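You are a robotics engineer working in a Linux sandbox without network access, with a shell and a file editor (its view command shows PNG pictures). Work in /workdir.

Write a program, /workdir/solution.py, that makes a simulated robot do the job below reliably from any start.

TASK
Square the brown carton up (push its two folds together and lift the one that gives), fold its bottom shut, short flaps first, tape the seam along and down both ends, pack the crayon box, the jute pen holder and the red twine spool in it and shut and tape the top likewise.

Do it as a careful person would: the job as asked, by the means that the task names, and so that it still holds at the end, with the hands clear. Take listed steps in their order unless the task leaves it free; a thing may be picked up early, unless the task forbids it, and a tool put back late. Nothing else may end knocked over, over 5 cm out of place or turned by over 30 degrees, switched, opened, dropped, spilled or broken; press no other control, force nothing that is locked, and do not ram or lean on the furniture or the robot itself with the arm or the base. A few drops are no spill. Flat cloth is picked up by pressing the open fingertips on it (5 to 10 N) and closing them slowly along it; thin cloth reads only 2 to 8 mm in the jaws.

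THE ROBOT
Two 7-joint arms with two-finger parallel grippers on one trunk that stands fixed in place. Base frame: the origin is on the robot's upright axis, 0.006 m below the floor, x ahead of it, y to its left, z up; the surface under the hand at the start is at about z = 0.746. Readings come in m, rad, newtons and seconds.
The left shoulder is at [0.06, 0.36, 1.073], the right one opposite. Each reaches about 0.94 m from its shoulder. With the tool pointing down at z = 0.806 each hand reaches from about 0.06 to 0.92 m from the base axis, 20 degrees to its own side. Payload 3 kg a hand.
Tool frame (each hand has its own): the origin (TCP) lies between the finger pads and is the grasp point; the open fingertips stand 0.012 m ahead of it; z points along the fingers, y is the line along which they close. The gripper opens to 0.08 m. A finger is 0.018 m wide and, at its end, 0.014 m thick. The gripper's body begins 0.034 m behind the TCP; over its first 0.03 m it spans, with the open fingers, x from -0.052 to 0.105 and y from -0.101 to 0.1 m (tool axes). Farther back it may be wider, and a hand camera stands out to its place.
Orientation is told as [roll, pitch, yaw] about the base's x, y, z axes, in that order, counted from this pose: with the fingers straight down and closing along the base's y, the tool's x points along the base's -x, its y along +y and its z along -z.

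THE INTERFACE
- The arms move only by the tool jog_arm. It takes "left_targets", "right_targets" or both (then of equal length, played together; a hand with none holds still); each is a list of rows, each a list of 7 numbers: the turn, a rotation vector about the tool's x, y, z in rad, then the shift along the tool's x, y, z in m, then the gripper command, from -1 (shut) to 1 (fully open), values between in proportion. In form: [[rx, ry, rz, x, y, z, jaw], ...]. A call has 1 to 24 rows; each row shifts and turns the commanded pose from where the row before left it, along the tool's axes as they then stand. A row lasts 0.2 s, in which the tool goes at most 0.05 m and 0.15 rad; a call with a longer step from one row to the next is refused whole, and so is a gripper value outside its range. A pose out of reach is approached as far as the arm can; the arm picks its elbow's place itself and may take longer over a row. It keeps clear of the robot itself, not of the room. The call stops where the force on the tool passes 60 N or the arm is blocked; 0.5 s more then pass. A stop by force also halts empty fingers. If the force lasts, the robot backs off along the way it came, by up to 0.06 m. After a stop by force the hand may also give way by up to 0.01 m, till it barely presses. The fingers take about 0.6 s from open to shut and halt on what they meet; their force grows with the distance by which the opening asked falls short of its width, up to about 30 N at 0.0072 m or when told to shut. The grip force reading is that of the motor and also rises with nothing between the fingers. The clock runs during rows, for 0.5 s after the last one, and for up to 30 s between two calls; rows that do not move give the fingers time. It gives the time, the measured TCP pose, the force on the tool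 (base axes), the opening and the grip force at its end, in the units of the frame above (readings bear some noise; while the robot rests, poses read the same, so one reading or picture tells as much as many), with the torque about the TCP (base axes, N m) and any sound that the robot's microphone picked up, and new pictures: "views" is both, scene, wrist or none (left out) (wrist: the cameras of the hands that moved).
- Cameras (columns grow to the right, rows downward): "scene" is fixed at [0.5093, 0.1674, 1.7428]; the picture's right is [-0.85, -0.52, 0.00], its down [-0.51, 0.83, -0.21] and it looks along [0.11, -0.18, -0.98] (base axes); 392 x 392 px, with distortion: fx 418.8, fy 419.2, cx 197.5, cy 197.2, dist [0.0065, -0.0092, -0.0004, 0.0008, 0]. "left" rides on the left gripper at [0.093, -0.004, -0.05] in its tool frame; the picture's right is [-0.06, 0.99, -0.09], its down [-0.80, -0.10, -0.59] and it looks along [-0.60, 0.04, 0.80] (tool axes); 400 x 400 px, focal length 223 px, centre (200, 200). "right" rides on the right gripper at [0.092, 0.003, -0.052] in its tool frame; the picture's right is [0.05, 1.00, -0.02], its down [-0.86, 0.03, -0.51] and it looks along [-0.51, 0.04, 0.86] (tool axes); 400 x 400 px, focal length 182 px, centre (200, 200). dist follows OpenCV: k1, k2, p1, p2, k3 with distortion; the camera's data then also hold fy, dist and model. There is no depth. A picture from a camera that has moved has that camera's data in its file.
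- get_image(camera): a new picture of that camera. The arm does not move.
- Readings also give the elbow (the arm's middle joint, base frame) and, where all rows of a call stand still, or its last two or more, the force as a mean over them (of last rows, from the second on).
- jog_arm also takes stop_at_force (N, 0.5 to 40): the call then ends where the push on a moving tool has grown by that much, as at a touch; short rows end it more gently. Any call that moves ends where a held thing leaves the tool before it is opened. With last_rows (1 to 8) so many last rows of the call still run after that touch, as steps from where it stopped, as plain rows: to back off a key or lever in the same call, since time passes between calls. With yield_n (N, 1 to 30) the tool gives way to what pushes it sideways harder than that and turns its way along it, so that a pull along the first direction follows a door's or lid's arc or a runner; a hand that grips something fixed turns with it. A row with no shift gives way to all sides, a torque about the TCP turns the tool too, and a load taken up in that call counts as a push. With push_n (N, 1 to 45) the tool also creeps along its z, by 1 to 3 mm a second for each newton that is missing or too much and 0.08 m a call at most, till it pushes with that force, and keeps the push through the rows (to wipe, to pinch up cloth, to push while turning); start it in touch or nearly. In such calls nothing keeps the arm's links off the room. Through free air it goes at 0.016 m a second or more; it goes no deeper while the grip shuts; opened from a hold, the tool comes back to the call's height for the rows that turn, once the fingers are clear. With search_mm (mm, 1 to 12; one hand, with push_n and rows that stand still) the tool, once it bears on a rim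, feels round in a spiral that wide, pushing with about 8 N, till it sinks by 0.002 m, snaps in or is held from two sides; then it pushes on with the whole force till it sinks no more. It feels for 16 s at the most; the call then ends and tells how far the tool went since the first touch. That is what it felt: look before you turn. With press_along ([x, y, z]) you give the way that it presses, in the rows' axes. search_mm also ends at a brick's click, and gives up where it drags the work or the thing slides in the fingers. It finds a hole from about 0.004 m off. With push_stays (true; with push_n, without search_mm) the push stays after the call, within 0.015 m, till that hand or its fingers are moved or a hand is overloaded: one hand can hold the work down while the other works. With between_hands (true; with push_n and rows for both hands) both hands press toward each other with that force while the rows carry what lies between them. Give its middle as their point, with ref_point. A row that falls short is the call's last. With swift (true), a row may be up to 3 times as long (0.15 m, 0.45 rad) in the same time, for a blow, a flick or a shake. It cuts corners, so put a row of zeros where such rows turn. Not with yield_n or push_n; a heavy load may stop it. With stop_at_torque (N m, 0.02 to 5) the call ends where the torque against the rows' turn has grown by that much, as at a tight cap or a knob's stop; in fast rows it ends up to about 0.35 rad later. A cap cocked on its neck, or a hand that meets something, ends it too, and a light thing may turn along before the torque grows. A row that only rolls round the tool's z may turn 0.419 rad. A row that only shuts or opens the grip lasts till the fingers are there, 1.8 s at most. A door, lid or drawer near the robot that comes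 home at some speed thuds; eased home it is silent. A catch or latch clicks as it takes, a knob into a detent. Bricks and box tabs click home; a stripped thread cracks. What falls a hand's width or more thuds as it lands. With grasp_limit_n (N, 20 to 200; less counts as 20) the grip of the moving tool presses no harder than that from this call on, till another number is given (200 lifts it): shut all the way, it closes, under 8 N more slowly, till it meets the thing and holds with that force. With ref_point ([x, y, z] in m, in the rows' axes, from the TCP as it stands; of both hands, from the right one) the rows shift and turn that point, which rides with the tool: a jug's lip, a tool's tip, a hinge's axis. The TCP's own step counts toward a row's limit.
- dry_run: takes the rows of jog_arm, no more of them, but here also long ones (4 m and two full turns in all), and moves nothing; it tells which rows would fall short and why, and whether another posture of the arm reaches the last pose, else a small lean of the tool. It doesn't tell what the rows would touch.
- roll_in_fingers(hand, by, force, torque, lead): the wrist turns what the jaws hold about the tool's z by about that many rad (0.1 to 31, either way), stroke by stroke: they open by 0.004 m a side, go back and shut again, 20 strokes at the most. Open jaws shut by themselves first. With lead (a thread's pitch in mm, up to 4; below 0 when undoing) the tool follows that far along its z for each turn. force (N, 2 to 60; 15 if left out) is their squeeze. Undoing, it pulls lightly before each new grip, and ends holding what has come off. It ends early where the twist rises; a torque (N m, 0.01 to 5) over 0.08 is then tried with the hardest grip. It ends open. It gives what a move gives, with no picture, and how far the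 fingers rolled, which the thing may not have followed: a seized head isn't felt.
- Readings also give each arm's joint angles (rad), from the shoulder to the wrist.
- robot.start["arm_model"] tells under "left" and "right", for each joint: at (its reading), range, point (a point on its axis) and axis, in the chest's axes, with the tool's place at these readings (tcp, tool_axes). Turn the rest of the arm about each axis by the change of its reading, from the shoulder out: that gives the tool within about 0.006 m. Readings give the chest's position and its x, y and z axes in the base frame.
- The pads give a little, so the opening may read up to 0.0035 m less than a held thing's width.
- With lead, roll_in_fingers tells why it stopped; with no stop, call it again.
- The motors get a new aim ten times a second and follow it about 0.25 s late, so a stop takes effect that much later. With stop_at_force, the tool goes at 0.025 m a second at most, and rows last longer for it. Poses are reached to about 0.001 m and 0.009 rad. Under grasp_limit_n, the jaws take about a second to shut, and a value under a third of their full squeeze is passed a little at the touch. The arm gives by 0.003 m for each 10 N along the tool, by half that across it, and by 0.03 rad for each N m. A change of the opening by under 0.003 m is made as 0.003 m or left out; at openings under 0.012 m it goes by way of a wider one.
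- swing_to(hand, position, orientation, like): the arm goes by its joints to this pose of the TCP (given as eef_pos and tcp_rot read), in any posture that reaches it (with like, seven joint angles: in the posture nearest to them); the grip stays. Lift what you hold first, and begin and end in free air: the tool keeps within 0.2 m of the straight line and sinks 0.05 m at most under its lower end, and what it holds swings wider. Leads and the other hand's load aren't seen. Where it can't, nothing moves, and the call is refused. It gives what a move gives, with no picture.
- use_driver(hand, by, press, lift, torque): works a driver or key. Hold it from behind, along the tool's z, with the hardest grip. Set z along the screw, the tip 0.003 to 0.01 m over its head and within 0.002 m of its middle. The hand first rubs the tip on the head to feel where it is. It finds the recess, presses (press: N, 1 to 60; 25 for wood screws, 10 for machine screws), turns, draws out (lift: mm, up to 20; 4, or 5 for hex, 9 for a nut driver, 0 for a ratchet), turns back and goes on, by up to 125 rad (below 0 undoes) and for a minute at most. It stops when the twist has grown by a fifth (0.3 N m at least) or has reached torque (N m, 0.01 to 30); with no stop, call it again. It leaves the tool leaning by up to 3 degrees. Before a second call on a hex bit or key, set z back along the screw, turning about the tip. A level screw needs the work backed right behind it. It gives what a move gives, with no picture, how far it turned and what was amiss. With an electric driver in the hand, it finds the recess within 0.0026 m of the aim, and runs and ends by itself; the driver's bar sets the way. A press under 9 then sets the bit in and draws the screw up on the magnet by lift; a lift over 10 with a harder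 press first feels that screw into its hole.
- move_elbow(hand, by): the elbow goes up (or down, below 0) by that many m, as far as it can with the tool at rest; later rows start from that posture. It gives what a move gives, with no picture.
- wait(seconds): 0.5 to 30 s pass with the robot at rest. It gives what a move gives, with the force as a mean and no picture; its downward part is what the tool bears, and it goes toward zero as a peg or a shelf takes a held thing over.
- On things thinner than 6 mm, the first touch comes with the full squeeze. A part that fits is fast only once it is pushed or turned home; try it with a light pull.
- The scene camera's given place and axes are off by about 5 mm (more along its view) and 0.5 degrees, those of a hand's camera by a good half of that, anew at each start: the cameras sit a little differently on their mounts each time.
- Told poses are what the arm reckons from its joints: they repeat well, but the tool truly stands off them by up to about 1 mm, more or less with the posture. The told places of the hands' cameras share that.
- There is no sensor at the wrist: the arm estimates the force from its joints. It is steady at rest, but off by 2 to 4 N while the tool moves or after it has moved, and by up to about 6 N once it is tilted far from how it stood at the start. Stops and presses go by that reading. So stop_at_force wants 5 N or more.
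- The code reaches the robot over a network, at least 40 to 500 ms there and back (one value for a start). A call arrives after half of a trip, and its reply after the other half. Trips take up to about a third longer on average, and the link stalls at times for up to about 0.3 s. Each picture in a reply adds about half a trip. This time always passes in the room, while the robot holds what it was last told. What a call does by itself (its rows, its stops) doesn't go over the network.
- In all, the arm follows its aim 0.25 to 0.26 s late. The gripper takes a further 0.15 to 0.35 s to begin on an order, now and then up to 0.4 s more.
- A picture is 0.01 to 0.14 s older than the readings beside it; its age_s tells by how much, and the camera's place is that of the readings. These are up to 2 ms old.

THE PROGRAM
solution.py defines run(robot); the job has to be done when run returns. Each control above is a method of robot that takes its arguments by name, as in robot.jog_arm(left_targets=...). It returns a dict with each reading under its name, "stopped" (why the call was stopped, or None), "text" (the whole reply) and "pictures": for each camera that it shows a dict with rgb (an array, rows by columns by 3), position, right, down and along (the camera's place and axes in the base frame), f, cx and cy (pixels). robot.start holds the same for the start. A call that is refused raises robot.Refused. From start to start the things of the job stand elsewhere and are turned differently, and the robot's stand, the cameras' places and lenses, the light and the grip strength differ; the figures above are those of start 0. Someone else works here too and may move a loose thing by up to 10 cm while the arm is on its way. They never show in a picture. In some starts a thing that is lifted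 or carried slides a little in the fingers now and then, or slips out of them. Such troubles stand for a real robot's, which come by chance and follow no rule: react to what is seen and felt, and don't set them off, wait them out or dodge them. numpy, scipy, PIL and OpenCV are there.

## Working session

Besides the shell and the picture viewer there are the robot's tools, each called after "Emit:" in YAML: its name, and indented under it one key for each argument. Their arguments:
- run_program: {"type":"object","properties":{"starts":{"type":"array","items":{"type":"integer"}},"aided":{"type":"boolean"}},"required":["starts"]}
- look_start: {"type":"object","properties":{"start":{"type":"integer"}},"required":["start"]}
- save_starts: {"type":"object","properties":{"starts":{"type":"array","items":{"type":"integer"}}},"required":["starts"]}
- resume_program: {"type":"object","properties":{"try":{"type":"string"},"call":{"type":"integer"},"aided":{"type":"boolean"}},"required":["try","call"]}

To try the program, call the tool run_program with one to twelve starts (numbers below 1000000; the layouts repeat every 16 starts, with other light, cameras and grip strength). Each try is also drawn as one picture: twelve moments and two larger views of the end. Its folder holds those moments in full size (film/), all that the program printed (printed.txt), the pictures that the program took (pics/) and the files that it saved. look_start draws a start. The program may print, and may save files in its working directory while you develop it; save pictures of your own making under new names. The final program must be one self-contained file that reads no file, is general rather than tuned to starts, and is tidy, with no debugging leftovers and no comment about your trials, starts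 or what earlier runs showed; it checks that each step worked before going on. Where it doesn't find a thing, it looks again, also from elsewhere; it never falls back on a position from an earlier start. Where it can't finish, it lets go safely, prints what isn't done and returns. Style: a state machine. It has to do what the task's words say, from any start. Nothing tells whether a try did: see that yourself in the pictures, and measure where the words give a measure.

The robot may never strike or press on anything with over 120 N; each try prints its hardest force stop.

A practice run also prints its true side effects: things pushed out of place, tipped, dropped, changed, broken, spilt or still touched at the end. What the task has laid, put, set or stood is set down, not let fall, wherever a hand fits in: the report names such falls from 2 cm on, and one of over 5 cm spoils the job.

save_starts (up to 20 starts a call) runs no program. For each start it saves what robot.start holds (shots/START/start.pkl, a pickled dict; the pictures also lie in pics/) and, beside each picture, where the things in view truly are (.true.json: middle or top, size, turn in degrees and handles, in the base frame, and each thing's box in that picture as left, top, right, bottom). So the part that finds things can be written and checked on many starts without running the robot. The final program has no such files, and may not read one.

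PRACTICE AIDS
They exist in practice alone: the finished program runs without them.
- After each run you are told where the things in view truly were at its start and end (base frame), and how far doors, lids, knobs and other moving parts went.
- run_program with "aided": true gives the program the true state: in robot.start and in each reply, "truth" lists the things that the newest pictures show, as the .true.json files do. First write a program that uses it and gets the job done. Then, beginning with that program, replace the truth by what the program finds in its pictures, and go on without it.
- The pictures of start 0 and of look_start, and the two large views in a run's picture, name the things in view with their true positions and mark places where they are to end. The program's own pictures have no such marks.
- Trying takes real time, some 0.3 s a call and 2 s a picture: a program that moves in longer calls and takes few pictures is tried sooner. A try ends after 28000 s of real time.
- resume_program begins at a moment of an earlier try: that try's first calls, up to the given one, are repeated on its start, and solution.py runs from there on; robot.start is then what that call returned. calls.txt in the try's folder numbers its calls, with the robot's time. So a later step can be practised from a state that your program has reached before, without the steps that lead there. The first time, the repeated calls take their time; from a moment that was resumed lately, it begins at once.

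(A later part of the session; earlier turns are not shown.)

```bash
cd /workdir && cat src/g_job.py
```

```text
ROLLER, LEG, FAR_PITCH, NEAR_PITCH = vec(-0.184, -0.036, 0), 0.044, -33, 60


class Job:
    """The job as a state machine: each state is a method that does one step, checks it and gives the next state."""

    def __init__(self, robot):
        self.hands, self.room = Hands(robot), Room()
        self.carton = self.gun_home = self.held = self.lost = None
        self.taped, self.setbacks = set(), Counter()
        self.lookouts = cycle([(0.36, 0.27, 1.2), (0.4, 0.22, 1.14), (0.32, 0.32, 1.15)])

    # Looking

    def rest(self, place, height, bearings=(130, -130)):
        """Both hands go to either side above a place, and give their views of it."""
        poses = {hand: Frame(place.point + 0.2 * outward + height * Z, leaning(outward, 5, outward), OPEN)
                 for hand, outward in zip(HANDS, (toward(place.yaw + angle) for angle in bearings))}
        with suppress(Shortfall):
            self.hands.move({hand: [pose] for hand, pose in poses.items()})
        for hand, pose in poses.items():
            self.hands.relax(hand, pose)
        self.hands.trail.clear()
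        return [self.hands.view(hand) for hand in HANDS]

    def stand_back(self):
        """Raises the hands out of the scene camera's way, to another place each time."""
        x, y, z = next(self.lookouts)
        self.hands.both(lambda side: [Frame((x, side * y, z), DOWN, OPEN)])
        self.hands.trail.clear()

    def make_way(self, hand):
        """Takes the other hand out of this one's way."""
        other, side = next(pair for pair in HANDS.items() if pair[0] != hand)
        self.hands.one(other, Frame((0.35, side * 0.27, 1.08), self.hands.aim[other].axes))

    def see_flat(self):
        room = self.room
        views = self.rest(Place(room.flat.point, room.flat.yaw / 2), 0.3)
        score, place = search(views, FLAT, room.flat, square_grid(0.13, 0.13, 0.012), 0.012, 45, 5)[0]
        if score < 0.25:
            raise Setback("the flat carton is not where it was")
        shift, room.flat = place.distance(room.flat), place
        return shift

    def see_carton(self, views=None, **expected):
        carton = replace(self.carton, **expected)
        for bearings in ((130, -130), (90, -90), (160, -50)):
            score, seen = carton.fitted(views or self.rest(carton.place, 0.34 if carton.upright else 0.4, bearings))
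            if score > 0.26:
                self.carton = seen
                return seen
            views = None
        raise Setback("the carton does not stand as it should")

    def see_thing(self, thing, span=0.13):
        """Looks for a thing near where it was, from where its hand is, and tells whether it is there."""
        views = [self.hands.view(thing.hand)]
        shifts = square_grid(span, span, 0.008)
        near = thing.find(views, thing.place, square_grid(0.016, 0.016, 0.008), 0.008)
        far = thing.find(views, thing.place, shifts[self.room.clearance(thing.place.world(shifts), thing) > 0.015], 0.008)
        score, place = far if far[0] > near[0] + 0.08 * (near[0] > thing.sure) else near
        if score > thing.sure:
            place, thing.sizes = polish(views, thing.shape, place, type(thing).sizes, thing.slack)
            thing.place = Place(place.point, place.yaw if thing.period else thing.place.yaw)
        return score > thing.sure

    def seek(self, forms, views, near=None, beside=None):
        """The score, place and form of the best match on the table, near a place or else where beside(spots) > 0."""
        room, step = self.room, 0.024 if forms[0] is self.room.gun else 0.012
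        bodies = [room.leaflet.world(LEAFLET[:, :3]), *(thing.hull() for thing in room.others(forms[0]))]
        for view, body in product(views, bodies + ([self.carton.hull()] if self.carton else [])):
            view.hide(body)
        middle = near or room.table.moved(0.28)
        shifts = square_grid(0.17, 0.17, step) if near else square_grid(0.29, TABLE_HALF, step)
        free = room.clearance(middle.world(shifts), forms[0]) > 0.015
        if beside:
            free &= beside(middle.world(shifts)) > 0
        return max(((*form.find(views, middle, shifts[free], step), form) for form in forms), key=lambda found: found[0])

    def look_down(self, place):
        """Two views of a place from the nearer hand, turned two ways."""
        hand = self.room.nearer_hand(place.point)
        self.make_way(hand)
        for camera in (HANDS[hand] * Y, -X):
            self.hands.one(hand, Frame(self.room.lookout(hand, place.point), tool_axes(-Z, camera), OPEN))
            yield self.hands.view(hand)

    def hunt(self, thing):
        """Looks for a thing where it was last and then all over the table, and gives it as it lies, if it is found."""
        forms, tried = [thing, *thing.tumbles()], []
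        place = Place((*thing.place.point[:2], self.room.table.point[2]))
        for _ in range(4):
            if tried:
                self.stand_back()
                views = [View(self.hands.picture("scene")), *map(self.hands.view, HANDS)]
                place = self.seek(forms, views, beside=lambda spots: np.linalg.norm(spots[:, None] - tried, axis=2).min(1) - 0.06)[1]
            tried.append(place.point)
            score, place, form = self.seek(forms, list(self.look_down(place)), near=place)
            self.hands.trail.clear()
            if score > form.sure:
                thing.place = form.place = place
                return form
        return None

    # Getting ready

    def survey(self):
        hands, room = self.hands, self.room
        start = hands.robot.start["pictures"]
        shots = {hand: [(View(start[hand]), hands.pose(hand))] for hand in HANDS}
        self.stand_back()
        views = [View(hands.picture("scene"))]
        for hand in HANDS:
            picture = hands.picture(hand)
            hands.mount_error[hand] = mount_error(shots[hand] + [(View(picture), hands.pose(hand))])
            views.append(View(picture, hands.pose(hand), hands.mount_error[hand]))
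        score, flat = search(views, FLAT, Place((0.58, 0, 0.74)), square_grid(0.24, 0.62, 0.024), 0.024, 72, 8, 20)[0]
        views += self.rest(Place(flat.point, bearing(flat.point)), 0.36)
        near = square_grid(0.03, 0.03, 0.006)
        score, flat = max((search(views[1:], FLAT, flat.moved(z=z), near, 0.006, 6, 2, 1)[0]
                           for z in np.arange(-0.03, 0.031, 0.004)), key=lambda pair: pair[0])
        if score < 0.25:
            raise Setback("the flat carton is not to be seen")
        room.flat = flat
        front = Place(flat.point, bearing(flat.point)).moved(-0.2)
        room.table = search(views, TABLE, front, square_grid(0.2, 0.3, 0.03), 0.03, 36, 4, 20)[0][1]
        room.leaflet = search(views, LEAFLET, room.table.moved(0.42), square_grid(0.18, 0.36, 0.024), 0.024, 42, 7, 20)[0][1]
        for thing in room.loose:
            score, thing.place, _ = self.seek([thing], views, beside=room.from_flat)
            if score < thing.sure / 2:
                raise Setback(f"the {thing.name} is not to be seen")
        return self.feel_table

    def feel_table(self):
        hands, room = self.hands, self.room
        self.stand_back()
        hand, spot = room.bare_spot()
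        pose = Frame(spot + TIP * Z, DOWN, 0.02)
        hands.one(hand, pose.shifted(0.2 * Z), pose.shifted(0.015 * Z))
        if not hands.one(hand, pose.shifted(-0.015 * Z), step=0.002, stop_at_force=6):
            raise Setback("the table is not where it was seen")
        room.set_height(hands.pose(hand).point[2] - TIP)
        hands.one(hand, pose.shifted(0.25 * Z))
        self.gun_home = room.gun.place
        room.choose_work_place()
        return self.make_room

    def make_room(self):
        room = self.room
        for thing in (room.gun, room.holder, room.spool, room.box):
            if room.in_the_way(thing):
                self.park(thing)
                if room.in_the_way(thing):
                    raise Setback(f"there is no room for the {thing.name}")
                return self.make_room
        return self.slide

    def slide(self):
        """The hands slide the flat carton by its folds to where it is squared."""
        room = self.room
        if self.see_flat() > 0.03:
            return self.make_room
        if room.flat.distance(room.squaring) < 0.012 and abs(room.flat.yaw - room.squaring.yaw) < 3:
            return self.square
        used, x, way = next(room.slides())
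        if len(used) == 1:
            self.make_way(used[0])

        def hold(side, off, height):
            axes = leaning(side * Y, 7, -X)
            return Frame(vec(x, side * (FLAT_HALF + off), height) - axes @ (0, side * OPEN / 2, TIP), axes, OPEN)

        def through(*stations, **pace):
            self.hands.move({hand: [carried(place, hold(HANDS[hand], *how)) for place, *how in stations] for hand in used}, **pace)

        through((way[0], 0.008, 0.13), (way[0], 0.008, 0.025))
        through((way[0], 0.008, 0.002), (way[0], -0.004, 0.002), step=0.005)
        through(*((place, -0.004, 0.002) for place in way[1:]), (way[-1], 0.008, 0.006), (way[-1], 0.008, 0.1),
                step=0.015, spin=0.08)
        room.flat = way[-1]
        return self.slide

    # Picking and placing

    def hand_clearance(self, pose, thing):
        centres, radii = hand_balls(pose)
        room = self.room.clearance(centres, thing)
        if self.carton:
            room = np.minimum(room, self.carton.distance(centres))
        return min(*(room - radii), self.room.wrist_room(pose.at(z=-WRIST)))

    def choose_grip(self, thing, grips):
        """The grip, if any, that has room and comes most easily to the thing's hand."""
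        def cost(grip):
            pose = carried(thing.place, grip)
            return 30 * max(0.015 - self.hand_clearance(pose, thing), 0) + (twist(thing.hand, pose.axes) / 250) ** 2 + grip.axes[2, 2]

        for grip in sorted(grips, key=cost):
            pose = carried(thing.place, grip)
            if self.hand_clearance(pose, thing) < -0.015:
                break
            if self.room.stretch(thing.hand, pose.at(z=-WRIST)) < 0.8 and self.hands.reaches(thing.hand, pose.shifted(0.2 * Z), pose):
                return grip
        return None

    def approach(self, thing, grips):
        """Brings the hand to just above a thing, looking at it twice on the way, and gives the grip out of grips()."""
        hands, seen = self.hands, True
        for _ in range(4):
            grip = seen and self.choose_grip(thing, grips())
            if not grip:
                break
            hands.one(thing.hand, carried(thing.place, grip).shifted(0.22 * Z))
            hands.trail.clear()
            for height in (0.13, 0.05):
                was = thing.place
                hands.one(thing.hand, carried(was, grip).shifted(height * Z), step=0.025)
                seen = self.see_thing(thing)
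                if not seen or was.distance(thing.place) > 0.02 or abs(wrap(was.yaw - thing.place.yaw)) > 15:
                    break
            else:
                return grip
            hands.retrace()
        self.lost = self.lost or thing
        raise Setback(f"the {thing.name} is " + ("out of reach" if seen else "not where it was seen"))

    def take(self, thing, grips=None):
        hands, hand, grip = self.hands, thing.hand, self.approach(thing, grips or thing.grips)
        pose = carried(thing.place, grip)
        if hands.one(hand, pose.shifted(0.04 * Z), pose, step=0.005, stop_at_force=8):
            self.lost = self.lost or thing
            raise Setback(f"the fingers met something on the way down to the {thing.name}")
        if abs(hands.grip(hand, 0, grasp_limit_n=thing.squeeze) - thing.width) > 0.008:
            raise Setback(f"the fingers did not get the {thing.name}")
        self.held = thing
        return grip

    def put(self, pose, place, deeper=0.002):
        """Lowers what is held to a pose of the hand, or until it stands, and leaves it at that place."""
        hands, thing, hand = self.hands, self.held, self.held.hand
        if self.lost_hold():
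            raise Setback(f"the {thing.name} has slipped out")
        hands.one(hand, pose.shifted(0.02 * Z, 0), step=0.02)
        hands.one(hand, pose.shifted(-deeper * Z, 0), step=0.003, stop_at_force=8)
        hands.grip(hand, hands.pose(hand).gap + 0.014)
        hands.trail.clear()
        self.held, thing.place = None, place
        out = hands.aim[hand].shifted(-0.08 * abs(pose.axes[2, 1]) * pose.axes[:, 2])  # from under it, if a finger is there
        hands.one(hand, out, out.shifted(0.2 * Z), step=0.025)

    def park(self, thing, place=None):
        """Carries a thing out of the way, or to a place, as low as the others allow, and sets it down."""
        self.make_way(thing.hand)
        grip = self.take(thing)
        way = [thing.place, *thing.place.way_to(place or self.room.parking(thing, grip))]
        low = all(self.hand_clearance(carried(step, grip), thing) > 0
                  and self.room.clearance(step.point, thing) > 0.05 for step in way) and thing is not self.room.gun
        lift = (0.02 if low else 0.085) * Z
        self.hands.one(thing.hand, *(carried(step, grip).shifted(lift, 0) for step in way), step=0.025)
        self.put(carried(way[-1], grip), way[-1])

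    # Squaring the carton and turning it

    def square(self):
        """One hand backs a fold while the other pushes the opposite fold toward it and lifts it, if it gives."""
        hands, flat, side = self.hands, self.room.flat, self.room.backed
        backer, lifter = list(HANDS)[::side]
        outward = side * flat.left

        def fold(angle):
            return flat.point + outward * (FLAT_HALF - 0.04 * min(1, 1 - cos(angle)))

        def backing(angle, push, rise=0.0):
            lean = np.clip((angle - 50) / 2, 0, 22)
            height = 0.001 + 0.018 * sin(lean)
            block = vec(0.046 * cos(lean) - 0.055 * sin(lean), height + 0.046 * sin(lean) + 0.055 * cos(lean))
            inward = min(-BOARD * sin(angle), ((block[1] - BOARD) * cos(angle) - BOARD) / sin(angle) - block[0])
            axes = leaning(outward, lean, outward)
            return Frame(fold(angle) - outward * (inward + push) + Z * (height + rise) - axes @ (-0.009, 0, TIP), axes, 0.04)

        def lifting(angle, push, rise=0.0):
            axes = leaning(-outward, 4.5, -flat.ahead)
            pad = fold(angle) - outward * (0.22 + 0.15 * cos(angle) + BOARD * sin(angle) - push)
            return Frame(pad + Z * (0.003 + 0.15 * sin(angle) + rise) - axes @ (0, -side * OPEN / 2, TIP), axes, OPEN)

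        def through(stations, step=0.005):
            hands.move({backer: [backing(*s) for s in stations], lifter: [lifting(*s) for s in stations]}, step=step)

        through([(2, -0.015, 0.15), (2, -0.008, 0.02), (2, -0.008)], 0.03)
        through([(2, 0.01), (4, 0.014), (7, 0.016), (10, 0.012)])
        through([(15, 0.008), (20, 0.006), (30, 0.005), (40, 0.004), (48, 0.003)])
< truncated lines 293-421 >
...""
        hands, carton = self.hands, self.carton

        def pinch(side, skew, gap, rise=0.0):
            point = vec(-side * HALF_WIDTH, side * (0.08 + HALF_WIDTH * sin(skew)), carton.top + 0.058 + rise)
            return carried(carton.place, Frame(point, leaning(side * Y, 10, side * Y), gap))

        hands.both(lambda side: [pinch(side, carton.skew, 0.05, rise) for rise in (0.09, 0.04)])
        hands.both(lambda side: [pinch(side, carton.skew, 0.05)], step=0.01)
        hands.both(lambda side: [pinch(side, carton.skew, 0)] * 3, grasp_limit_n=200)
        hands.both(lambda side: [pinch(side, -3 * np.sign(carton.skew), 0)], step=0.002)
        hands.both(lambda side: [pinch(side, 0, 0.05)] * 3 + [pinch(side, 0, 0.05, 0.09)])
        return self.turn_along if self.see_carton(skew=0).short_level else self.fold_short

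    def turn_along(self):
        self.swivel("along")
        return self.fold_long

    def turn_across(self):
        self.swivel("across")
        return self.fold_short

    def fold_long(self):
        first = int(min(0, *self.carton.flaps[LONG]))

        def arc(angles):
            return lambda side: [self.on_flap(side, angle, 0.055 - 0.015 * max(angle, 0) / 90, 35) for angle in angles]

        self.hands.both(lambda side: [self.on_flap(side, first, 0.14, 35, 0.04), self.on_flap(side, first, 0.055, 35, 0.02)])
        if self.hands.both(arc([*range(first, 45, 15), 50]), step=0.004, stop_at_force=22):
            self.hands.retrace()
            self.see_carton()
            return self.turn_across
        self.hands.both(arc((60, 75, 90, 102)), step=0.004)
        self.hands.both(lambda side: arc((75, 60, 45, 30))(side) + [self.on_flap(side, 0, 0.14, 35, 0.04)], step=0.012)
        if min(self.see_carton(flaps=(90, 90, 45, 45)).flaps[LONG]) < 30:
            raise Setback("a long flap sprang back")
        return self.tape

    def spread(self):
        """Bends the long flaps out to let a hand into the carton; bent farther, they would not stay in later."""
        def arc(angles):
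            return lambda side: [self.on_flap(side, -a, 0.055 - a / 9000, 15 + a / 10, face=-1) for a in angles]

        self.hands.both(lambda side: [self.on_flap(side, 0, radius, 15, off, -1)
                                      for radius, off in ((0.14, 0), (0.1, 0.012), (0.055, 0.012))])
        self.hands.both(arc(range(10, 101, 15)), step=0.005)
        self.hands.both(lambda side: arc(range(90, 14, -15))(side) + [self.on_flap(side, -15, 0.14, 15, face=-1)], step=0.012)
        if max(self.see_carton(flaps=(0, 0, -48, -48)).flaps[LONG]) > -35:
            raise Setback("a long flap sprang back")
        return self.pack

    def raise_long(self):
        first = int(min(self.carton.flaps[LONG]))

        def under(side, angle, off=0.0):
            return self.on_flap(side, angle, 0.06, np.interp(angle, (-70, -20), (52, 35)), off)

        def outside(side):
            return under(side, first, 0.01).shifted(0.03 * side * self.carton.place.left)

        self.hands.both(lambda side: [outside(side).shifted(0.1 * Z), outside(side)])
        self.hands.both(lambda side: [under(side, first, 0.01)] + [under(side, a) for a in np.linspace(first, 20, 8)], step=0.006)
        self.hands.both(lambda side: [under(side, a) for a in (0, -15, -30)] + [under(side, -30).shifted(0.1 * Z)], step=0.015)
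        if max(map(abs, self.see_carton(flaps=(0, 0, 0, 0)).flaps[LONG])) > 20:
            raise Setback("a long flap does not stay up")
        return self.turn_across

    # Taping

    def hold_seam(self, pose):
        """The left fingertips press both long flaps flat."""
        self.hands.one("left", pose.shifted(0.12 * Z + 0.12 * self.carton.place.left), pose.shifted(0.07 * Z))
        self.hands.one("left", pose, step=0.006)

    def leave_seam(self):
        pose, aside = self.hands.aim["left"], self.carton.place.at(-0.07, 0.24, self.carton.top + 0.12)
        self.hands.one("left", pose.shifted(0.07 * Z), Frame(aside, pose.axes))

    def roller(self, x, z, pitch, y=0.0):
        """The right hand with the gun's roller x along the seam and z over it, the handle leaning back by pitch."""
        place = self.carton.place
        axes = tool_axes(place.left, Z * cos(pitch) - place.ahead * sin(pitch))
        return Frame(place.at(x, y, self.carton.top + z) - axes @ ROLLER, axes, 0)

    def roll(self, *stations, step=0.006):
        """Moves the roller through the stations and gives what was heard meanwhile."""
        self.hands.heard = ""
        self.hands.one("right", *(self.roller(*station) for station in stations), step=step)
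        if self.hands.pose("right").gap > self.held.width + 0.004:
            raise Setback("the tape gun has twisted in the fingers")
        return self.hands.heard

    def press_roller(self, end, z, pitch):
        """Edges the roller toward an end wall until the wrist's torque shows that it presses firmly, and gives its x."""
        lever = -ROLLER @ (cos(pitch), sin(pitch), 0)

        def push_at(x):
            self.roll((end * x, z, pitch))
            return -end * self.carton.place.left @ self.hands.state["right_wrist_torque"] / lever

        x, touches, idle = 0.13, 0, push_at(0.132)
        while x > 0.107:
            x -= 0.001 if touches else 0.002
            push = push_at(x) - idle
            touches += push > 2
            if push > 5.5 or touches > 7:
                return end * x
        raise Setback("the roller does not meet the carton")

    def lay_strip(self):
        """Lays tape up the far end, along the seam and down the near end, and cuts it by tipping the blade in.

        The roller passes clear of the two edges, as it would catch on them."""
        place = self.carton.place
        self.hands.swing_elbow_out("right", 0.65 + 2.7 * place.local(self.room.SHOULDERS["right"])[1])
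        self.hold_seam(Frame(place.at(-0.07, 0, self.carton.top + 0.002), tool_axes(-Z, -place.ahead), OPEN))
        self.roll((0.138, -LEG, FAR_PITCH + 10), step=0.02)
        x = self.press_roller(1, -LEG, FAR_PITCH)
        if not any("rip" in self.roll((x - more, -LEG, FAR_PITCH), (x - more, -0.02, FAR_PITCH)) for more in (0, 0.002, 0.005)):
            raise Setback("the tape does not stick")
        self.hands.one("right", self.hands.aim["right"].shifted(0.015 * Z), step=0.006)
        self.roll((x + 0.004, 0, FAR_PITCH), (x + 0.002, 0.018, -20), (x - 0.017, 0.018, -15), (x - 0.018, 0.007, -15), step=0.004)
        self.roll((0.08, 0.007, 0), (0.045, 0.007, 0))
        self.leave_seam()
        self.roll((-0.095, 0.007, 10), (-0.1, 0.007, 55), step=0.008)
        self.hold_seam(self.on_flap(1, 90, FLAP, 30, -0.008).shifted(0.04 * place.ahead))
        self.roll((-0.108, 0.007, 55), (-0.112, 0.015, 55), (-0.13, 0.015, NEAR_PITCH), step=0.003)
        x = self.press_roller(-1, -0.008, NEAR_PITCH)
        self.roll((x, -LEG, NEAR_PITCH))
        if "snap" not in self.roll((x, -LEG, 48), (x, -LEG, 36)):
            self.roll((x + 0.003, -LEG, 28))
        self.carton.shut = True
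        self.roll((-0.15, -LEG, 36))

    def tape(self):
        hands, gun, place = self.hands, self.room.gun, self.carton.place
        way_in = [Frame(place.at(-0.05, -0.3, 0.33), tool_axes(-Z, -place.ahead), 0), self.roller(0.02, 0.08, 0, -0.27)]
        hands.one("left", hands.aim["left"].shifted(0.12 * place.left))
        grip = self.take(gun)
        hands.one("right", hands.aim["right"].shifted(0.05 * Z), step=0.01)
        hands.one("right", hands.aim["right"].shifted(0.25 * Z), *way_in, self.roller(0.14, 0.08, -5))
        try:
            self.lay_strip()
        except Setback as setback:
            if self.lost_hold():
                raise
            print(setback)
            away = 0.03 * unit(hands.aim["right"].world(ROLLER) - place.at(z=self.carton.top - 0.1))
            hands.one("right", hands.aim["right"].shifted(away), step=0.01)
        self.leave_seam()
        home = self.gun_home if self.carton.upright else gun.place
        hands.one("right", hands.aim["right"].shifted(0.11 * Z), *way_in[::-1], carried(home, grip).shifted(0.28 * Z, 0))
        self.put(carried(home, grip), home)
        return self.check_tape

    def check_tape(self):
        place, top = self.carton.place, self.carton.top
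        views = self.rest(place, top + 0.13, (160, -35)) + self.rest(place, top + 0.22)
        if self.see_carton(views, flaps=(90, 90, 90, 90), shut=True).tape_contrast(views).min() < 0.03:
            self.carton.shut = False
            raise Setback("the strip is not whole")
        self.taped.add("top" if self.carton.upright else "bottom")
        return self.tidy_up if self.carton.upright else self.tip_on_end

    def tidy_up(self):
        gun = self.room.gun
        if gun.place.distance(self.gun_home) > 0.025 or abs(wrap(gun.place.yaw - self.gun_home.yaw)) > 12:
            self.park(gun, self.gun_home)

    # Packing

    def pack(self):
        """The crayon box is laid across the middle and the other two stand on it, clear of the short flaps' swing."""
        hands, room, place = self.hands, self.room, self.carton.place
        if not room.goods:
            return self.raise_long
        thing = room.goods[0]
        hand, side = thing.hand, HANDS[thing.hand]
        self.make_way(hand)
        grip = self.take(thing, thing.working_grips)
        y, z = 0.004 * side, BOARD
        if thing is not room.box:
            y = np.clip(place.local(room.box.place.point)[1], -0.008, 0.008)
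            y += HANDS[room.spool.hand] * (0.031 if thing is room.spool else -0.031)
            z += room.box.sizes[2]
        goal = Place(place.at(0, y, z), place.yaw + side * 90 - bearing(grip.axes[:, 0]))
        pose = carried(goal, grip).shifted(0, 0)
        if thing is room.box:
            edge, tilt = goal.point - side * thing.sizes[0] * place.left, turn(place.ahead, side * 15)
            pose = Frame(edge + tilt @ (pose.point - edge), tilt @ pose.axes, 0)
        over_flaps = self.carton.top + FLAP + 0.015
        hands.one(hand, hands.aim[hand].shifted(over_flaps * Z), pose.shifted((over_flaps - z) * Z), step=0.03)
        slant = side * (place.yaw - bearing(place.point - room.SHOULDERS[hand]))
        hands.swing_elbow_out(hand, (27 - slant) / 25)  # keeps the forearm off the near short flap
        self.put(pose, goal, z - 0.0015)
        if not self.see_thing(thing, 0.04):
            self.lost = thing
            return self.recover
        room.loose.remove(thing)
        self.see_carton()
        return self.pack

    # Setbacks

    def lost_hold(self):
        slipped = "left the tool" in (self.hands.state["stopped"] or "")
        return self.held and (slipped or self.hands.pose(self.held.hand).gap < self.held.width / 2)

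    def let_go(self):
        """Takes the hands back out of the work, which also sets down what they hold where it was taken."""
        if self.lost_hold():
            self.lost = self.lost or self.held
            self.lost.place = Place((*self.hands.pose(self.held.hand).point[:2], self.room.table.point[2]))
            self.hands.trail.clear()
        self.hands.retrace()
        self.held = None
        for hand in HANDS:
            pose, clear = self.hands.aim[hand], self.hands.robot.start[hand + "_eef_pos"][2] - 0.05
            with suppress(Setback):
                self.hands.one(hand, pose.shifted(max(clear - pose.point[2], 0) * Z))
        self.hands.trail.clear()

    def set_right(self, thing, form):
        """Takes a tumbled thing to a free place and lets it down on its foot."""
        up, down = form.ways(self.take(form))
        place = self.room.parking(thing, down[-1])
        way = [carried(form.place, pose) for pose in up] + [carried(place, pose) for pose in down]
        for part in (way[:len(up)], way[len(up):-1]):
            self.hands.one(form.hand, *part, step=0.02, spin=0.1)
        self.put(way[-1], place)

    def retrieve(self):
        """Finds a thing that has slipped out or been moved, and sets it where it can be taken and is out of the way."""
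        room, thing = self.room, self.lost
        form = self.hunt(thing)
        if form is None:
            if thing is room.gun or not (self.carton and self.carton.catches(thing.place.point)):
                raise Setback(f"the {thing.name} is not to be seen")
            room.loose.remove(thing)
        else:
            if thing is not room.gun and room.stretch(thing.hand, thing.place.at(z=0.3)) > 0.78:
                thing.hand = form.hand = room.nearer_hand(thing.place.point)
            self.make_way(thing.hand)
            if form is not thing:
                self.set_right(thing, form)
                return self.retrieve
            for other in room.loose:
                if room.in_the_way(other) or (other is thing and not self.choose_grip(thing, thing.working_grips())):
                    self.park(other)
        self.lost = None
        return self.recover

    def recover(self):
        """Looks how things stand and gives the state that goes on from there."""
        if self.room.work is None:
            return self.survey
        carton = self.carton and self.see_carton()
        if self.lost:
            return self.retrieve
        if carton is None:
            return self.make_room
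        if carton.stance == "across":
            return self.turn_along if carton.short_level else self.square_again
        if carton.stance != "along":
            return self.stand_up if carton.stance == "lying" else self.set_upright
        if "bottom" in self.taped and not carton.upright:
            return self.tip_on_end
        if carton.shut:
            return self.check_tape
        if carton.upright and self.room.goods:
            return self.spread if max(carton.flaps[LONG]) > -35 else self.pack
        if min(carton.flaps[LONG]) < -20:
            return self.raise_long
        return self.fold_long if carton.short_level or min(carton.flaps[LONG]) > 25 else self.turn_across

    def run(self, state=None):
        state = state or self.survey
        for _ in range(100):
            state = state and self.step(state)
        done = {"squaring the carton": self.carton and self.carton.stance != "lying",
                "shutting and taping the bottom": "bottom" in self.taped,
                **{f"packing the {thing.name}": False for thing in self.room.goods},
                "shutting and taping the top": "top" in self.taped}
        print("Done." if all(done.values()) else "Not done: " + ", ".join(step for step in done if not done[step]))

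    def step(self, state):
        try:
            return state()
        except Setback as setback:
            print(f"{state.__name__}: {setback}")
            self.setbacks[state.__name__] += 0.5 if self.lost_hold() else 1
            self.let_go()
            return self.recover if self.setbacks[state.__name__] < 4 else None


def run(robot):
    Job(robot).run()
```

```bash
cd /workdir && sed -n 290,425p src/g_job.py
```

```text
        through([(2, -0.015, 0.15), (2, -0.008, 0.02), (2, -0.008)], 0.03)
        through([(2, 0.01), (4, 0.014), (7, 0.016), (10, 0.012)])
        through([(15, 0.008), (20, 0.006), (30, 0.005), (40, 0.004), (48, 0.003)])
        if np.linalg.norm(hands.force(lifter)) > 16:
            self.room.backed = -side
            raise Setback(f"the {lifter} fold does not give")
        through([(angle, 0.003) for angle in range(60, 91, 10)])
        hands.move({backer: [backing(97, 0.003)], lifter: [lifting(97, 0.003, -0.003)]}, step=0.005)
        hands.one(backer, backing(97, -0.012), backing(97, -0.02, 0.003), backing(97, -0.025, 0.04),
                  backing(97, -0.1, 0.15), backing(97, -0.14, 0.25))
        hands.one(lifter, *(lifting(angle, 0, -0.004) for angle in (100, 110, 120, 127, 133, 127, 120, 110, 100, 90)),
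                  lifting(90, -0.005, 0.05), step=0.01)
        self.carton = Carton(Place(fold(90) - 0.11 * outward, flat.yaw), "lying", skew=14 * side)
        return self.stand_up

    def roll_over(self, half, grasp, release, tilt):
        """Both hands squeeze the carton, lift it, roll its near side up and set it on the rolling place, which it gives.

        grasp and release are where the fingertips are at first and at last, as (ahead, up) from the carton's place."""
        hands, place = self.hands, self.carton.place
        goal = Place(self.room.rolling.point, place.yaw)
        start, target = place.at(grasp[0], 0, grasp[1]), goal.at(release[0], 0, release[1])
        top = vec(*(start + target)[:2] / 2, place.point[2] + 0.192)

        def squeeze(side, point, roll, reach=half - 0.003):
            camera, dip = Z * sin(roll) - place.ahead * cos(roll), tilt * roll / 90
            axes = tool_axes(-side * place.left * cos(dip) - camera * sin(dip), camera)
            return Frame(point + side * place.left * (reach + 0.009 * sin(dip)) - axes @ (0, 0, TIP), axes, 0.03)

        def above(side, off, rise, lean):
            outward = side * place.left
            return Frame(start + (half + off) * outward + rise * Z, leaning(outward, lean, -place.ahead), 0.03)

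        def beside(side, rise):
            return squeeze(side, start + rise * Z, 0, half + 0.025 + 0.12 * max(sin(-side * self.carton.skew), 0))

        hands.both(lambda side: [above(side, 0.11, 0.16, 0), above(side, 0.06, 0.14, 50)])
        hands.raise_elbow("left")
        hands.both(lambda side: [beside(side, 0.11)])
        hands.raise_elbow("left")
        hands.both(lambda side: [beside(side, 0)])
        hands.both(lambda side: [squeeze(side, start, 0)], step=0.005)
        hands.both(lambda side: [squeeze(side, top, roll) for roll in range(0, 91, 10)]
                   + [squeeze(side, target + 0.01 * Z, 90)], step=0.02, spin=0.1)
        hands.both(lambda side: [squeeze(side, target, 90), squeeze(side, target, 90, half + 0.025)], step=0.004)
        hands.trail.clear()
        hands.both(lambda side: [squeeze(side, vec(*target[:2], place.point[2] + 0.28), 90, half + 0.035)])
        return goal

    def stand_up(self):
        if abs(self.see_carton().skew) > 35:
            raise Setback("the carton does not stay square")
        place = self.roll_over(HALF_LENGTH, (0, 0.118), (0.04, 0.129), 0)
        self.see_carton(place=place, stance="across", skew=0)
        return self.fold_short

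    def tip_on_end(self):
        place = self.roll_over(HALF_WIDTH, (0, 0.129), (0.035, 0.114), 8)
        self.see_carton(place=place.moved(0.035), stance="on end")
        return self.set_upright

    def set_upright(self):
        place = self.roll_over(HALF_WIDTH, (-0.035, 0.145), (0.031, 0.09), 8)
        self.see_carton(place=place, stance="along", upright=True, flaps=(0, 0, 0, 0), shut=False)
        return self.spread

    def swivel(self, stance):
        """The right hand pinches a long flap and turns the carton by a quarter, back onto the work place."""
        carton, work = self.carton, self.room.work
        outward, quarter = (X, -90) if carton.stance == "across" else (-Y, 90)
        axes = tool_axes(-Z, np.cross(outward, Z))
        pinch = Frame(outward * HALF_WIDTH + Z * (carton.top + 0.058), axes, 0)
        lean = -0.06 * sin(carton.flaps[3]) * outward
        first = carried(carton.place, pinch.shifted(lean, 0.06))
        self.hands.move({"left": [self.hands.aim["left"].shifted(0.12 * carton.place.left)],
                         "right": [first.shifted(0.08 * Z), first]})
        self.hands.one("right", carried(carton.place, pinch.shifted(0, 0.04)), step=0.01)
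        if not 0.0015 < self.hands.grip("right", 0, grasp_limit_n=200) < 0.006:
            raise Setback("the fingers did not get the flap")
        self.hands.one("right", *(carried(place, pinch) for place in carton.place.way_to(work.moved(yaw=quarter), 20)))
        self.hands.grip("right", 0.05)
        self.hands.one("right", self.hands.aim["right"].shifted(0.08 * Z))
        self.see_carton(place=work, stance=stance)

    # The flaps

    def on_flap(self, side, angle, radius, lean, off=0.0, face=1):
        """A fingertip on the flap at one side, `radius` from its crease; face is 1 outside and -1 inside."""
        carton = self.carton
        outward = side * carton.place.left
        along, normal = Z * cos(angle) - outward * sin(angle), face * (outward * cos(angle) + Z * sin(angle))
        if carton.stance == "across":
            crease = carton.place.at(0.004, side * HALF_LENGTH, carton.middle + SHORT_HINGE) - 0.008 * carton.place.ahead
            axes, fingers = leaning(outward, lean, toward(carton.place.yaw + side * 158)), (-side,)
        else:
            crease = carton.place.at(0, side * HALF_WIDTH, carton.middle + LONG_HINGE)
            axes, fingers = leaning(outward, lean, outward), (-1, 1)
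        return touching(axes, 0.06, crease + along * radius + normal * (0.002 + off), normal, fingers)

    def fold_short(self):
        """Bends the short flaps far in, so that they spring back to about level.

        They bind on the long flaps if the carton has sprung out of square. Pushing off their middles works against that,
        and where they bind even so, the fingertips drag the carton square."""
        hands, carton = self.hands, self.carton
        squaring = self.room.backed * (-1 if carton.upright else 1) * carton.place.ahead
        free = [(0, 0.055, 40), (15, 0.054, 40), (30, 0.052, 38), (45, 0.05, 35)]
        tight = [(57, 0.047, 33), (69, 0.044, 30), (80, 0.04, 25), (90, 0.036, 20), (105, 0.032, 20), (120, 0.03, 20)]
        deep = [(135, 0.03, 20), (150, 0.03, 12), (166, 0.03, 8), (180, 0.03, 0)]

        def through(stations, drag=0.0):
            return lambda side: [self.on_flap(side, *s).shifted(side * (drag - 0.005) * squaring) for s in stations]

        hands.both(through([(0, 0.13, 30, 0.04), (0, 0.055, 40, 0.015)]))
        hands.both(through(free), step=0.006)
        drag = 0
        for station in tight:
            for drag in (drag, 0.0055, 0.01):
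                hands.both(through([station], drag), step=0.003)
                load = np.mean([np.linalg.norm(hands.force(hand)) for hand in HANDS])
                if load < 14:
                    break
            if load > 18:
                raise Setback("the short flaps bind")
        hands.both(through(deep, drag), step=0.003)
        hands.both(through((tight + deep)[:1:-1] + [(90, 0.03, 25, 0.12)], drag), step=0.012)
        if not self.see_carton(flaps=(95, 95, *carton.flaps[LONG])).short_level:
            raise Setback("the short flaps do not stay level")
        return self.turn_along

    def square_again(self):
        """Each hand pinches a long flap and they shift the carton square, which frees short flaps that bind."""
        hands, carton = self.hands, self.carton

        def pinch(side, skew, gap, rise=0.0):
            point = vec(-side * HALF_WIDTH, side * (0.08 + HALF_WIDTH * sin(skew)), carton.top + 0.058 + rise)
```

```bash
cd /workdir && cat src/d_carton.py src/e_hands.py src/dev.py
```

```text
HALF_LENGTH, HALF_WIDTH, FLAP, BOARD = 0.112, 0.077, 0.076, 0.0035
SHORT_HINGE, LONG_HINGE = 0.049, 0.053
WALLS = [(X, HALF_LENGTH, HALF_WIDTH, SHORT_HINGE), (-X, HALF_LENGTH, HALF_WIDTH, SHORT_HINGE),
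         (Y, HALF_WIDTH, HALF_LENGTH, LONG_HINGE), (-Y, HALF_WIDTH, HALF_LENGTH, LONG_HINGE)]
SHORT, LONG = slice(0, 2), slice(2, 4)

# How the carton may stand: the way of its seam, and the way that the end which is being worked on faces.
STANCES = {"lying": (Y, -X), "across": (Y, Z), "along": (X, Z), "on end": (-Z, X)}


@dataclass
class Carton:
    """The opened carton. Flap angles are in degrees, 0 straight and 90 shut, in the order of WALLS."""

    place: Place
    stance: str
    flaps: tuple = (0, 0, 0, 0)
    upright: bool = False
    skew: float = 0.0
    shut: bool = False

    @property
    def middle(self):
        if self.stance in ("lying", "on end"):
            return BOARD / 2 + (HALF_WIDTH if self.stance == "lying" else HALF_LENGTH)
        return LONG_HINGE + (BOARD / 2 if self.upright else FLAP)

    @property
    def top(self):
        return self.middle + LONG_HINGE + BOARD / 2

    @property
    def short_level(self):
        return 72 < min(self.flaps[SHORT]) < 120

    def panels(self):
        """The corners of the four flaps and then of the four walls, in the frame of the place."""
        flaps, walls = [], []
        for (normal, reach, half, hinge), angle in zip(WALLS, self.flaps):
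            side, crease = np.cross(Z, normal), normal * (reach + 0.001) + Z * hinge
            tip = crease + FLAP * (Z * cos(angle) - normal * sin(angle))
            foot = crease - Z * (hinge + LONG_HINGE + (0 if self.upright else FLAP))
            for group, end, span in ((flaps, tip, side * (half - 0.002)), (walls, foot, side * (half + 0.001))):
                group.append([crease - span, end - span, end + span, crease + span])
        seam, end = STANCES[self.stance]
        corners = np.array(flaps + walls) @ tool_axes(end, seam).T + Z * self.middle
        across = np.cross(end, seam)
        return corners + (corners @ across)[..., None] * (across * (cos(self.skew) - 1) + seam * sin(self.skew))

    def distance(self, points):
        """How far points are from the nearest wall or flap."""
        panels = self.panels()
        offsets = self.place.local(points)[..., None, :] - panels[:, 0]
        for side in (panels[:, 1] - panels[:, 0], panels[:, 3] - panels[:, 0]):
            offsets -= side * np.clip((offsets * side).sum(-1) / (side * side).sum(-1), 0, 1)[..., None]
        return np.linalg.norm(offsets, axis=-1).min(-1)

    def hull(self):
        return self.place.world(self.panels().reshape(-1, 3))

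    def catches(self, point):
        """Whether what falls at this point goes into the carton, maybe down a spread flap."""
        return self.upright and (np.abs(self.place.local(point)[:2]) < (HALF_LENGTH, HALF_WIDTH + 0.06)).all()

    def shape(self, views, only=range(8), spacing=0.015):
        """For each view, the edges that it can see."""
        panels = self.panels()
        probes = np.vstack([edges(panels[i], spacing, closed=i >= 4 and abs(self.flaps[i - 4]) > 25) for i in only])
        base, u, v = panels[:, 0], panels[:, 1] - panels[:, 0], panels[:, 3] - panels[:, 0]
        inverse = np.linalg.inv(np.stack([u, v, np.cross(u, v)], 1))
        start = (probes[None, :, :3] - base[:, None]) @ inverse
        shapes = []
        for view in views:
            rays = self.place.local(view.origin) - probes[:, :3]
            rays = (rays / np.linalg.norm(rays, axis=1, keepdims=True)) @ inverse
            length = -start[..., 2:] / (rays[..., 2:] + 1e-9)
            inside = (np.abs((start + rays * length)[..., :2] - 0.5) < 0.52).all(-1)
            shapes.append(probes[~(inside & (length[..., 0] > 0.008)).any(0)])
        return shapes

    def tape_contrast(self, views):
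        """How much more orange the seam's line is than the board beside it, from down one end to down the other."""
        line = [(vec(x, 0, self.top), Z) for x in np.linspace(-0.1, 0.1, 11)]
        line += [(vec(end * (HALF_LENGTH + 0.002), 0, self.top - down), end * X) for end in (-1, 1) for down in (0.018, 0.032)]
        across = np.outer((-0.007, 0.007, -0.055, 0.055), Y)
        contrast = np.zeros((len(line), len(views)))
        for i, (point, normal) in enumerate(line):
            for j, view in enumerate(views):
                if unit(self.place.local(view.origin) - point) @ normal > 0.2:
                    red, _, blue = view.sample(view.rgb, view.pixels(self.place.world(point + across))).T
                    orange = (red - blue) / (red + blue + 10)
                    contrast[i, j] = orange[:2].min() - orange[2:].mean()
        return contrast.max(1)

    def with_flap(self, index, angle):
        return replace(self, flaps=tuple(angle if i == index else old for i, old in enumerate(self.flaps)))

    def fitted(self, views):
        """The carton in this stance as the views show it, and how well they do."""
        near = square_grid(0.12, 0.12, 0.012)
        carton = replace(self, place=search(views, self.shape(views), self.place, near, 0.012, 42, 6)[0][1])
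        for _ in range(2):
            if carton.stance == "lying":
                carton = max((replace(carton, skew=skew) for skew in range(-74, 76, 2)),
                             key=lambda c: match(views, c.shape(views), c.place, 1)[0])
            elif carton.stance != "on end":
                for i in () if carton.shut else (2, 3, 0, 1):
                    carton = max((carton.with_flap(i, angle) for angle in (range(-30, 166, 3) if i < 2 else range(-99, 106, 3))),
                                 key=lambda c: match(views, c.shape(views, [i], 0.008), c.place, 1)[0]
                                 + 0.08 * (abs(c.flaps[i] - self.flaps[i]) < 25))
                carton = max((replace(carton, skew=skew, place=carton.place.moved(yaw=yaw))
                              for skew in range(-8, 9) for yaw in np.arange(-3, 3.1, 0.75)),
                             key=lambda c: match(views, c.shape(views), c.place)[0])
            score, place = search(views, carton.shape(views), carton.place, square_grid(0.02, 0.02, 0.004),
                                  0.004, 6, 2, seeds=3)[0]
            carton = replace(carton, place=place)
        return score, carton


class Setback(Exception):
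    """A step did not go as it should."""


class Shortfall(Setback):
    """A hand did not get to its pose, though it met nothing."""


class Hands:
    """Moves the two hands through poses in the base frame and takes their pictures."""

    POSTURE = [0, 0, 0, 2.2, 0, 1.2, -0.5]

    def __init__(self, robot):
        self.robot, self.state = robot, robot.start
        self.aim = {hand: self.pose(hand) for hand in HANDS}
        self.mount_error = dict.fromkeys(HANDS, np.zeros(3))
        self.heard, self.trail = "", []

    def pose(self, hand):
        axes = Rotation.from_euler("xyz", self.state[hand + "_tcp_rot"]).as_matrix() @ DOWN
        return Frame(self.state[hand + "_eef_pos"], axes, self.state[hand + "_finger_gap"])

    def force(self, hand):
        return np.array(self.state[hand + "_wrist_force"])

    @staticmethod
    def row(start, end):
        spin = Rotation.from_matrix(start.axes.T @ end.axes).as_rotvec()
        jaw = 1 if end.gap is None else np.clip(2 * end.gap / OPEN - 1, -1, 1)
        return [*map(float, spin), *map(float, start.local(end.point)), float(jaw)]

    def steps(self, ways, step, spin):
        """Divides the hands' ways into equally many short steps."""
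        poses = {hand: [self.aim[hand]] for hand in ways}
        for i in range(max(map(len, ways.values()))):
            legs = {hand: (poses[hand][-1], way[min(i, len(way) - 1)]) for hand, way in ways.items()}
            rows = {hand: np.array(self.row(*leg)) for hand, leg in legs.items()}
            count = 1 + int(max(max(np.linalg.norm(r[:3]) / spin, np.linalg.norm(r[3:6]) / step) for r in rows.values()))
            for hand, (start, end) in legs.items():
                poses[hand] += [Frame(start.world(rows[hand][3:6] * k),
                                      start.axes @ Rotation.from_rotvec(rows[hand][:3] * k).as_matrix(),
                                      start.gap if end.gap is None else end.gap)
                                for k in np.arange(1, count + 1) / count]
        return poses

    def move(self, ways, step=0.04, spin=0.14, **options):
        """Runs the hands along their ways. With stop_at_force it tells whether they touched; other stops are setbacks."""
        for hand, way in ways.items():
            self.unwind(hand, way[0])
        poses = self.steps(ways, step, spin)
        for first in range(0, max(map(len, poses.values())) - 1, 24):
            part = {hand: poses[hand][first:first + 25] for hand in ways}
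            rows = {hand + "_targets": [self.row(a, b) for a, b in zip(way, way[1:])] for hand, way in part.items()}
            self.state = self.robot.jog_arm(**rows, **options)
            lines = self.state["text"].splitlines()
            self.heard += " ".join(line for line in lines if line.startswith("heard"))
            stopped = self.state["stopped"] or next((line for line in lines if "leant on" in line), None)
            self.aim.update({hand: way[-1] for hand, way in part.items()})
            astray = [hand for hand in ways if stopped or self.fell_short(hand)]
            for hand in HANDS if self.state["stopped"] else astray:
                self.aim[hand] = self.pose(hand).shifted(0, self.aim[hand].gap)
            for hand in astray:
                reached = np.argmin([np.linalg.norm(pose.point - self.aim[hand].point) for pose in part[hand]])
                part[hand] = part[hand][:reached + 1]
            self.trail.append(part)
            if stopped and "as much as was asked" in stopped:
                return True
            if astray:
                raise Setback(stopped) if stopped else Shortfall(f"the {astray[0]} hand fell short")
        return False

    def unwind(self, hand, goal):
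        """Before a long roll, turns the wrist to the middle of its range, so that it goes the right way round."""
        now = self.aim[hand]
        first, last = (wrap(bearing(pose.axes[:, 0]) - HANDS[hand] * 130) for pose in (now, goal))
        if max(now.axes[2, 2], goal.axes[2, 2]) < -0.6 and first * last < -1 and abs(first - last) > 160:
            self.one(hand, Frame(now.point, turn(Z, -first) @ now.axes))

    def retrace(self):
        """Goes back along the way that the hands came since the trail was last cleared."""
        trail, self.trail = self.trail, []
        for part in trail[::-1]:
            with suppress(Setback):
                self.move({hand: way[::-1] for hand, way in part.items()})
        self.trail = []

    def fell_short(self, hand):
        miss = np.array(self.row(self.pose(hand), self.aim[hand]))
        give = 0.007 + 0.0007 * np.linalg.norm(self.force(hand))
        return np.linalg.norm(miss[3:6]) > give or np.linalg.norm(miss[:3]) > 0.1

    def one(self, hand, *way, **options):
        return self.move({hand: way}, **options)

    def both(self, way_of, **options):
        """Moves both hands along way_of(side), side being 1 for the left hand and -1 for the right."""
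        return self.move({hand: way_of(side) for hand, side in HANDS.items()}, **options)

    def grip(self, hand, gap, **options):
        """Opens or shuts the fingers and gives the opening that they reach."""
        self.one(hand, *[self.aim[hand].shifted(0, gap)] * 3, **options)
        return self.pose(hand).gap

    def reaches(self, hand, *way):
        rows = [self.row(a, b) for a, b in zip((self.aim[hand], *way), way)]
        return "fall short" not in self.robot.dry_run(**{hand + "_targets": rows})["text"]

    def relax(self, hand, pose, posture=POSTURE):
        """Brings a hand that is in free air to a pose, with the arm as near as it gets to a posture."""
        angles = Rotation.from_matrix(pose.axes @ DOWN).as_euler("xyz")
        try:
            self.state = self.robot.swing_to(hand=hand, position=pose.point.tolist(), orientation=angles.tolist(),
                                             like=list(map(float, posture)))
        except self.robot.Refused:
            return
        self.aim[hand] = pose.shifted(0, self.aim[hand].gap)
        if self.fell_short(hand):
            self.aim[hand] = self.pose(hand).shifted(0, self.aim[hand].gap)

    def raise_elbow(self, hand):
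        """Brings in an elbow that has swung out to the side."""
        with suppress(self.robot.Refused):
            self.state = self.robot.move_elbow(hand=hand, by=0.1)
            self.aim[hand] = self.pose(hand).shifted(0, self.aim[hand].gap)

    def swing_elbow_out(self, hand, roll):
        """Rolls the upper arm outward to this angle (rad), in short swings so that the hand hardly moves."""
        for _ in range(4):
            joints = np.array(self.state[hand + "_joint angles"])
            if joints[2] < roll - 0.1:
                self.relax(hand, self.aim[hand], joints + min(roll - joints[2], 0.35) * vec(-0.8, 0, 1, 0, -0.5, 0, 0))

    def picture(self, camera):
        return self.robot.get_image(camera=camera)["pictures"][camera]

    def view(self, hand):
        return View(self.picture(hand), self.pose(hand), self.mount_error[hand])


def leaning(outward, lean, camera):
    """Fingers down, the wrist leaning toward `outward` by so many degrees."""
    return turn(np.cross(Z, outward), lean) @ tool_axes(-Z, camera)


def touching(axes, gap, point, normal, fingers=(-1, 1)):
    """The pose in which the given fingertips stand over a point and just touch the plane through it."""
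    tips = np.array([(x, side * y, TIP) for side in fingers for x in (-0.009, 0.009)
                     for y in (gap / 2, gap / 2 + 0.014)]) @ axes.T
    middle = tips.mean(0)
    return Frame(point - middle + normal * ((middle - tips) @ normal).max(), axes, gap)




# ---------------- DEV ONLY ----------------
import pickle, base64, zlib, traceback, sys, io
np.set_printoptions(precision=3, suppress=True, linewidth=170)
_log=open('log.txt','w')
def L(*a): _log.write(' '.join(map(str,a))+'\n'); _log.flush()
def print(*a): L('!!',*a)
I=lambda v:','.join(str(int(round(x))) for x in v)
class Spy:
    def __init__(s,r,n): s.r=r; s.n=n; s.start=r.start; s.Refused=r.Refused; s.T={}; s.fresh=set(); s.note(r.start); s.pics=[]; s.job=None; s.state='x'
    def note(s,r):
        t=r.get('truth') or []
        if isinstance(t,dict): t=t['things']
        if t: s.T.update({x['name'].replace('brown carton ',''):x for x in t})
    def __getattr__(s,k):
        f=getattr(s.r,k)
        def g(**a):
            s.n+=1; r=f(**a); s.note(r)
            if 'left_elbow' in r: open('joints.txt','a').write(f"{s.n} {r['left_joint angles']} {r['left_elbow']} {r['right_joint angles']} {r['right_elbow']}\n")
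            if k=='dry_run' and 'fall short' in r['text']: L('   dry',r['text'][:170])
            if k=='get_image':
                c=a['camera']; h=s.job.hands; t=None if c=='scene' else (h.pose(c).point,h.pose(c).axes,h.pose(c).gap,h.mount_error[c])
                pickle.dump((s.state,c,r['pictures'][c],t,dict(s.T)),open(f'p{s.n:03d}.pkl','wb'))
            return r
        return g
    def truth(s,new=False):
        o=sorted([''.join(w[0] for w in n.split()[:2]).upper()+f"={t['now']:.0f}" for n,t in s.T.items() if 'now' in t and abs(t['now'])>0.5 and n not in('back wall','right wall')],key=lambda x:x[1]+x[0])
        old,s.old=s.__dict__.get('old',[]),list(o)
        if new: o=[x for x in o if x not in old and abs(int(x[3:]))>2]
        for n in('brown carton','back wall','red tape gun','crayon box','red twine spool','jute pen holder','carton leaflet'):
            t=s.T.get(n)
            if t:
                x=f"{n.split()[-1]}:{I(1000*np.array(t['centre']))}/{t.get('yaw') or 0:.0f}"+(f"/t{t['tilt']:.0f}" if t.get('tilt') else '')
                v=np.r_[1000*np.array(t['centre']),t.get('yaw') or 0,t.get('tilt') or 0]
                if abs(v-s.__dict__.get('o'+n,0)).max()>(3.5 if new else 1): o.append(x); s.__dict__['o'+n]=v
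        return ' '.join(o)
P=lambda p:f'{I(p.point*1000)}/{p.yaw:.1f}'
class _Un(pickle.Unpickler):
    def persistent_load(s,k): return globals()[k]
class _Pk(pickle.Pickler):
    def persistent_id(s,o): return o.__name__ if isinstance(o,type) and globals().get(o.__name__) is o and o.__module__==Job.__module__ else None
def run(robot):
    spy=Spy(robot,RESUME[0] if RESUME else 0)
    mv=Hands.move
    def move(h,ways,*a,**k):
        n=len(h.heard); r=None
        try: r=mv(h,ways,*a,**k); return r
        finally:
            f=sys._getframe(1)
            while f.f_code.co_name in('one','both','grip','through','roll','move'): f=f.f_back
            o=f'  {spy.n} {f.f_code.co_name}:{f.f_lineno}'
            for c in ways:
                p=h.pose(c); t=ways[c][-1]; o+=f" | {c[0]} {I(p.point*1000)} "+(f"e={I((p.point-t.point)*1000)} r={np.degrees(np.linalg.norm(h.row(p,t)[:3])):.0f} " if np.abs(np.array(h.row(p,t)[:6])*(.1,.1,.1,1,1,1)).max()>0.0025 else '')+f"F={I(h.force(c))} g={p.gap*1000:.0f}"+(f" T={np.array(h.state[c+'_wrist_torque'])@p.axes[:,2]:.2f}" if 0.018<p.gap<0.026 else '')
            L(o,h.heard[n:].replace('heard: ',''),(h.state['stopped'] or '').replace('stopped in ','').replace('the force on the tool ','')[:60],spy.truth(True),*[l for l in h.state['text'].splitlines() if not l.startswith(('t:','left','right','chest','heard','hardest','stop','truth','pic'))][:2])
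    Hands.move=move
    def spyon(o,name,fmt):
        f=o[name] if isinstance(o,dict) else getattr(o,name)
        def g(*a,**k): r=f(*a,**k); L('  >',spy.n,name,fmt(r,*a)); return r
        o.__setitem__(name,g) if isinstance(o,dict) else setattr(o,name,g)
    def cf(r,*a):
        c=r[1]; o=f'{r[0]:.2f} {c.stance} {P(c.place)} {c.flaps} skew {c.skew} moved {I(1000*a[0].place.local(c.place.point)[:2])}'
        if 'back wall' in spy.T and 'brown carton' in spy.T: o+=' err '+I(1000*(c.place.point-(np.array(spy.T['brown carton']['centre'])+spy.T['brown carton' if c.stance=='lying' else 'back wall']['centre'])/2)[:2])
        return o
    spyon(Carton,'fitted',cf)
    spyon(Carton,'tape_contrast',lambda r,*a:I(r*100))
    spyon(Thing,'find',lambda r,*a:f'{a[0].name} {r[0]:.2f} {P(r[1])}')
    spyon(globals(),'polish',lambda r,*a:f'{P(r[0])} {np.round(r[1]*1000,1)}')
    spyon(Job,'hunt',lambda r,j,*a:r and f'{type(r).__name__} {P(r.place)}')
    spyon(Job,'see_flat',lambda r,j,*a:P(j.room.flat))
    spyon(Room,'choose_work_place',lambda r,m:f'work {P(m.work)} flat {P(m.flat)} table {P(m.table)} leaflet {P(m.leaflet)}')
    job=Job(spy); first=None
    if RESUME:
        name,d,hd=_Un(io.BytesIO(zlib.decompress(base64.b64decode(RESUME[1])))).load(); d['lost']=d.get('lost') or d.pop('dropped',None); job.__dict__.update(d); job.hands.__dict__.update(hd); first=getattr(job,name)
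    spy.job=job; st=Job.step
    def step(j,state):
        name=spy.state=state.__name__; L(f"== {spy.n} {name} t={j.hands.state['t']:.0f}",spy.truth())
        f=open(f's{spy.n:03d}_{name}.pkl','wb'); _Pk(f).dump((name,{k:v for k,v in j.__dict__.items() if k!='hands'},{k:v for k,v in j.hands.__dict__.items() if k not in('robot','state')})); f.close()
        if name in STOP and spy.n>(RESUME[0] if RESUME else 0): return None
        return st(j,state)
    Job.step=step
    try: job.run(first)
    except Exception: L('EXC',traceback.format_exc()[-900:])
    L('== end',spy.n,spy.truth())
```

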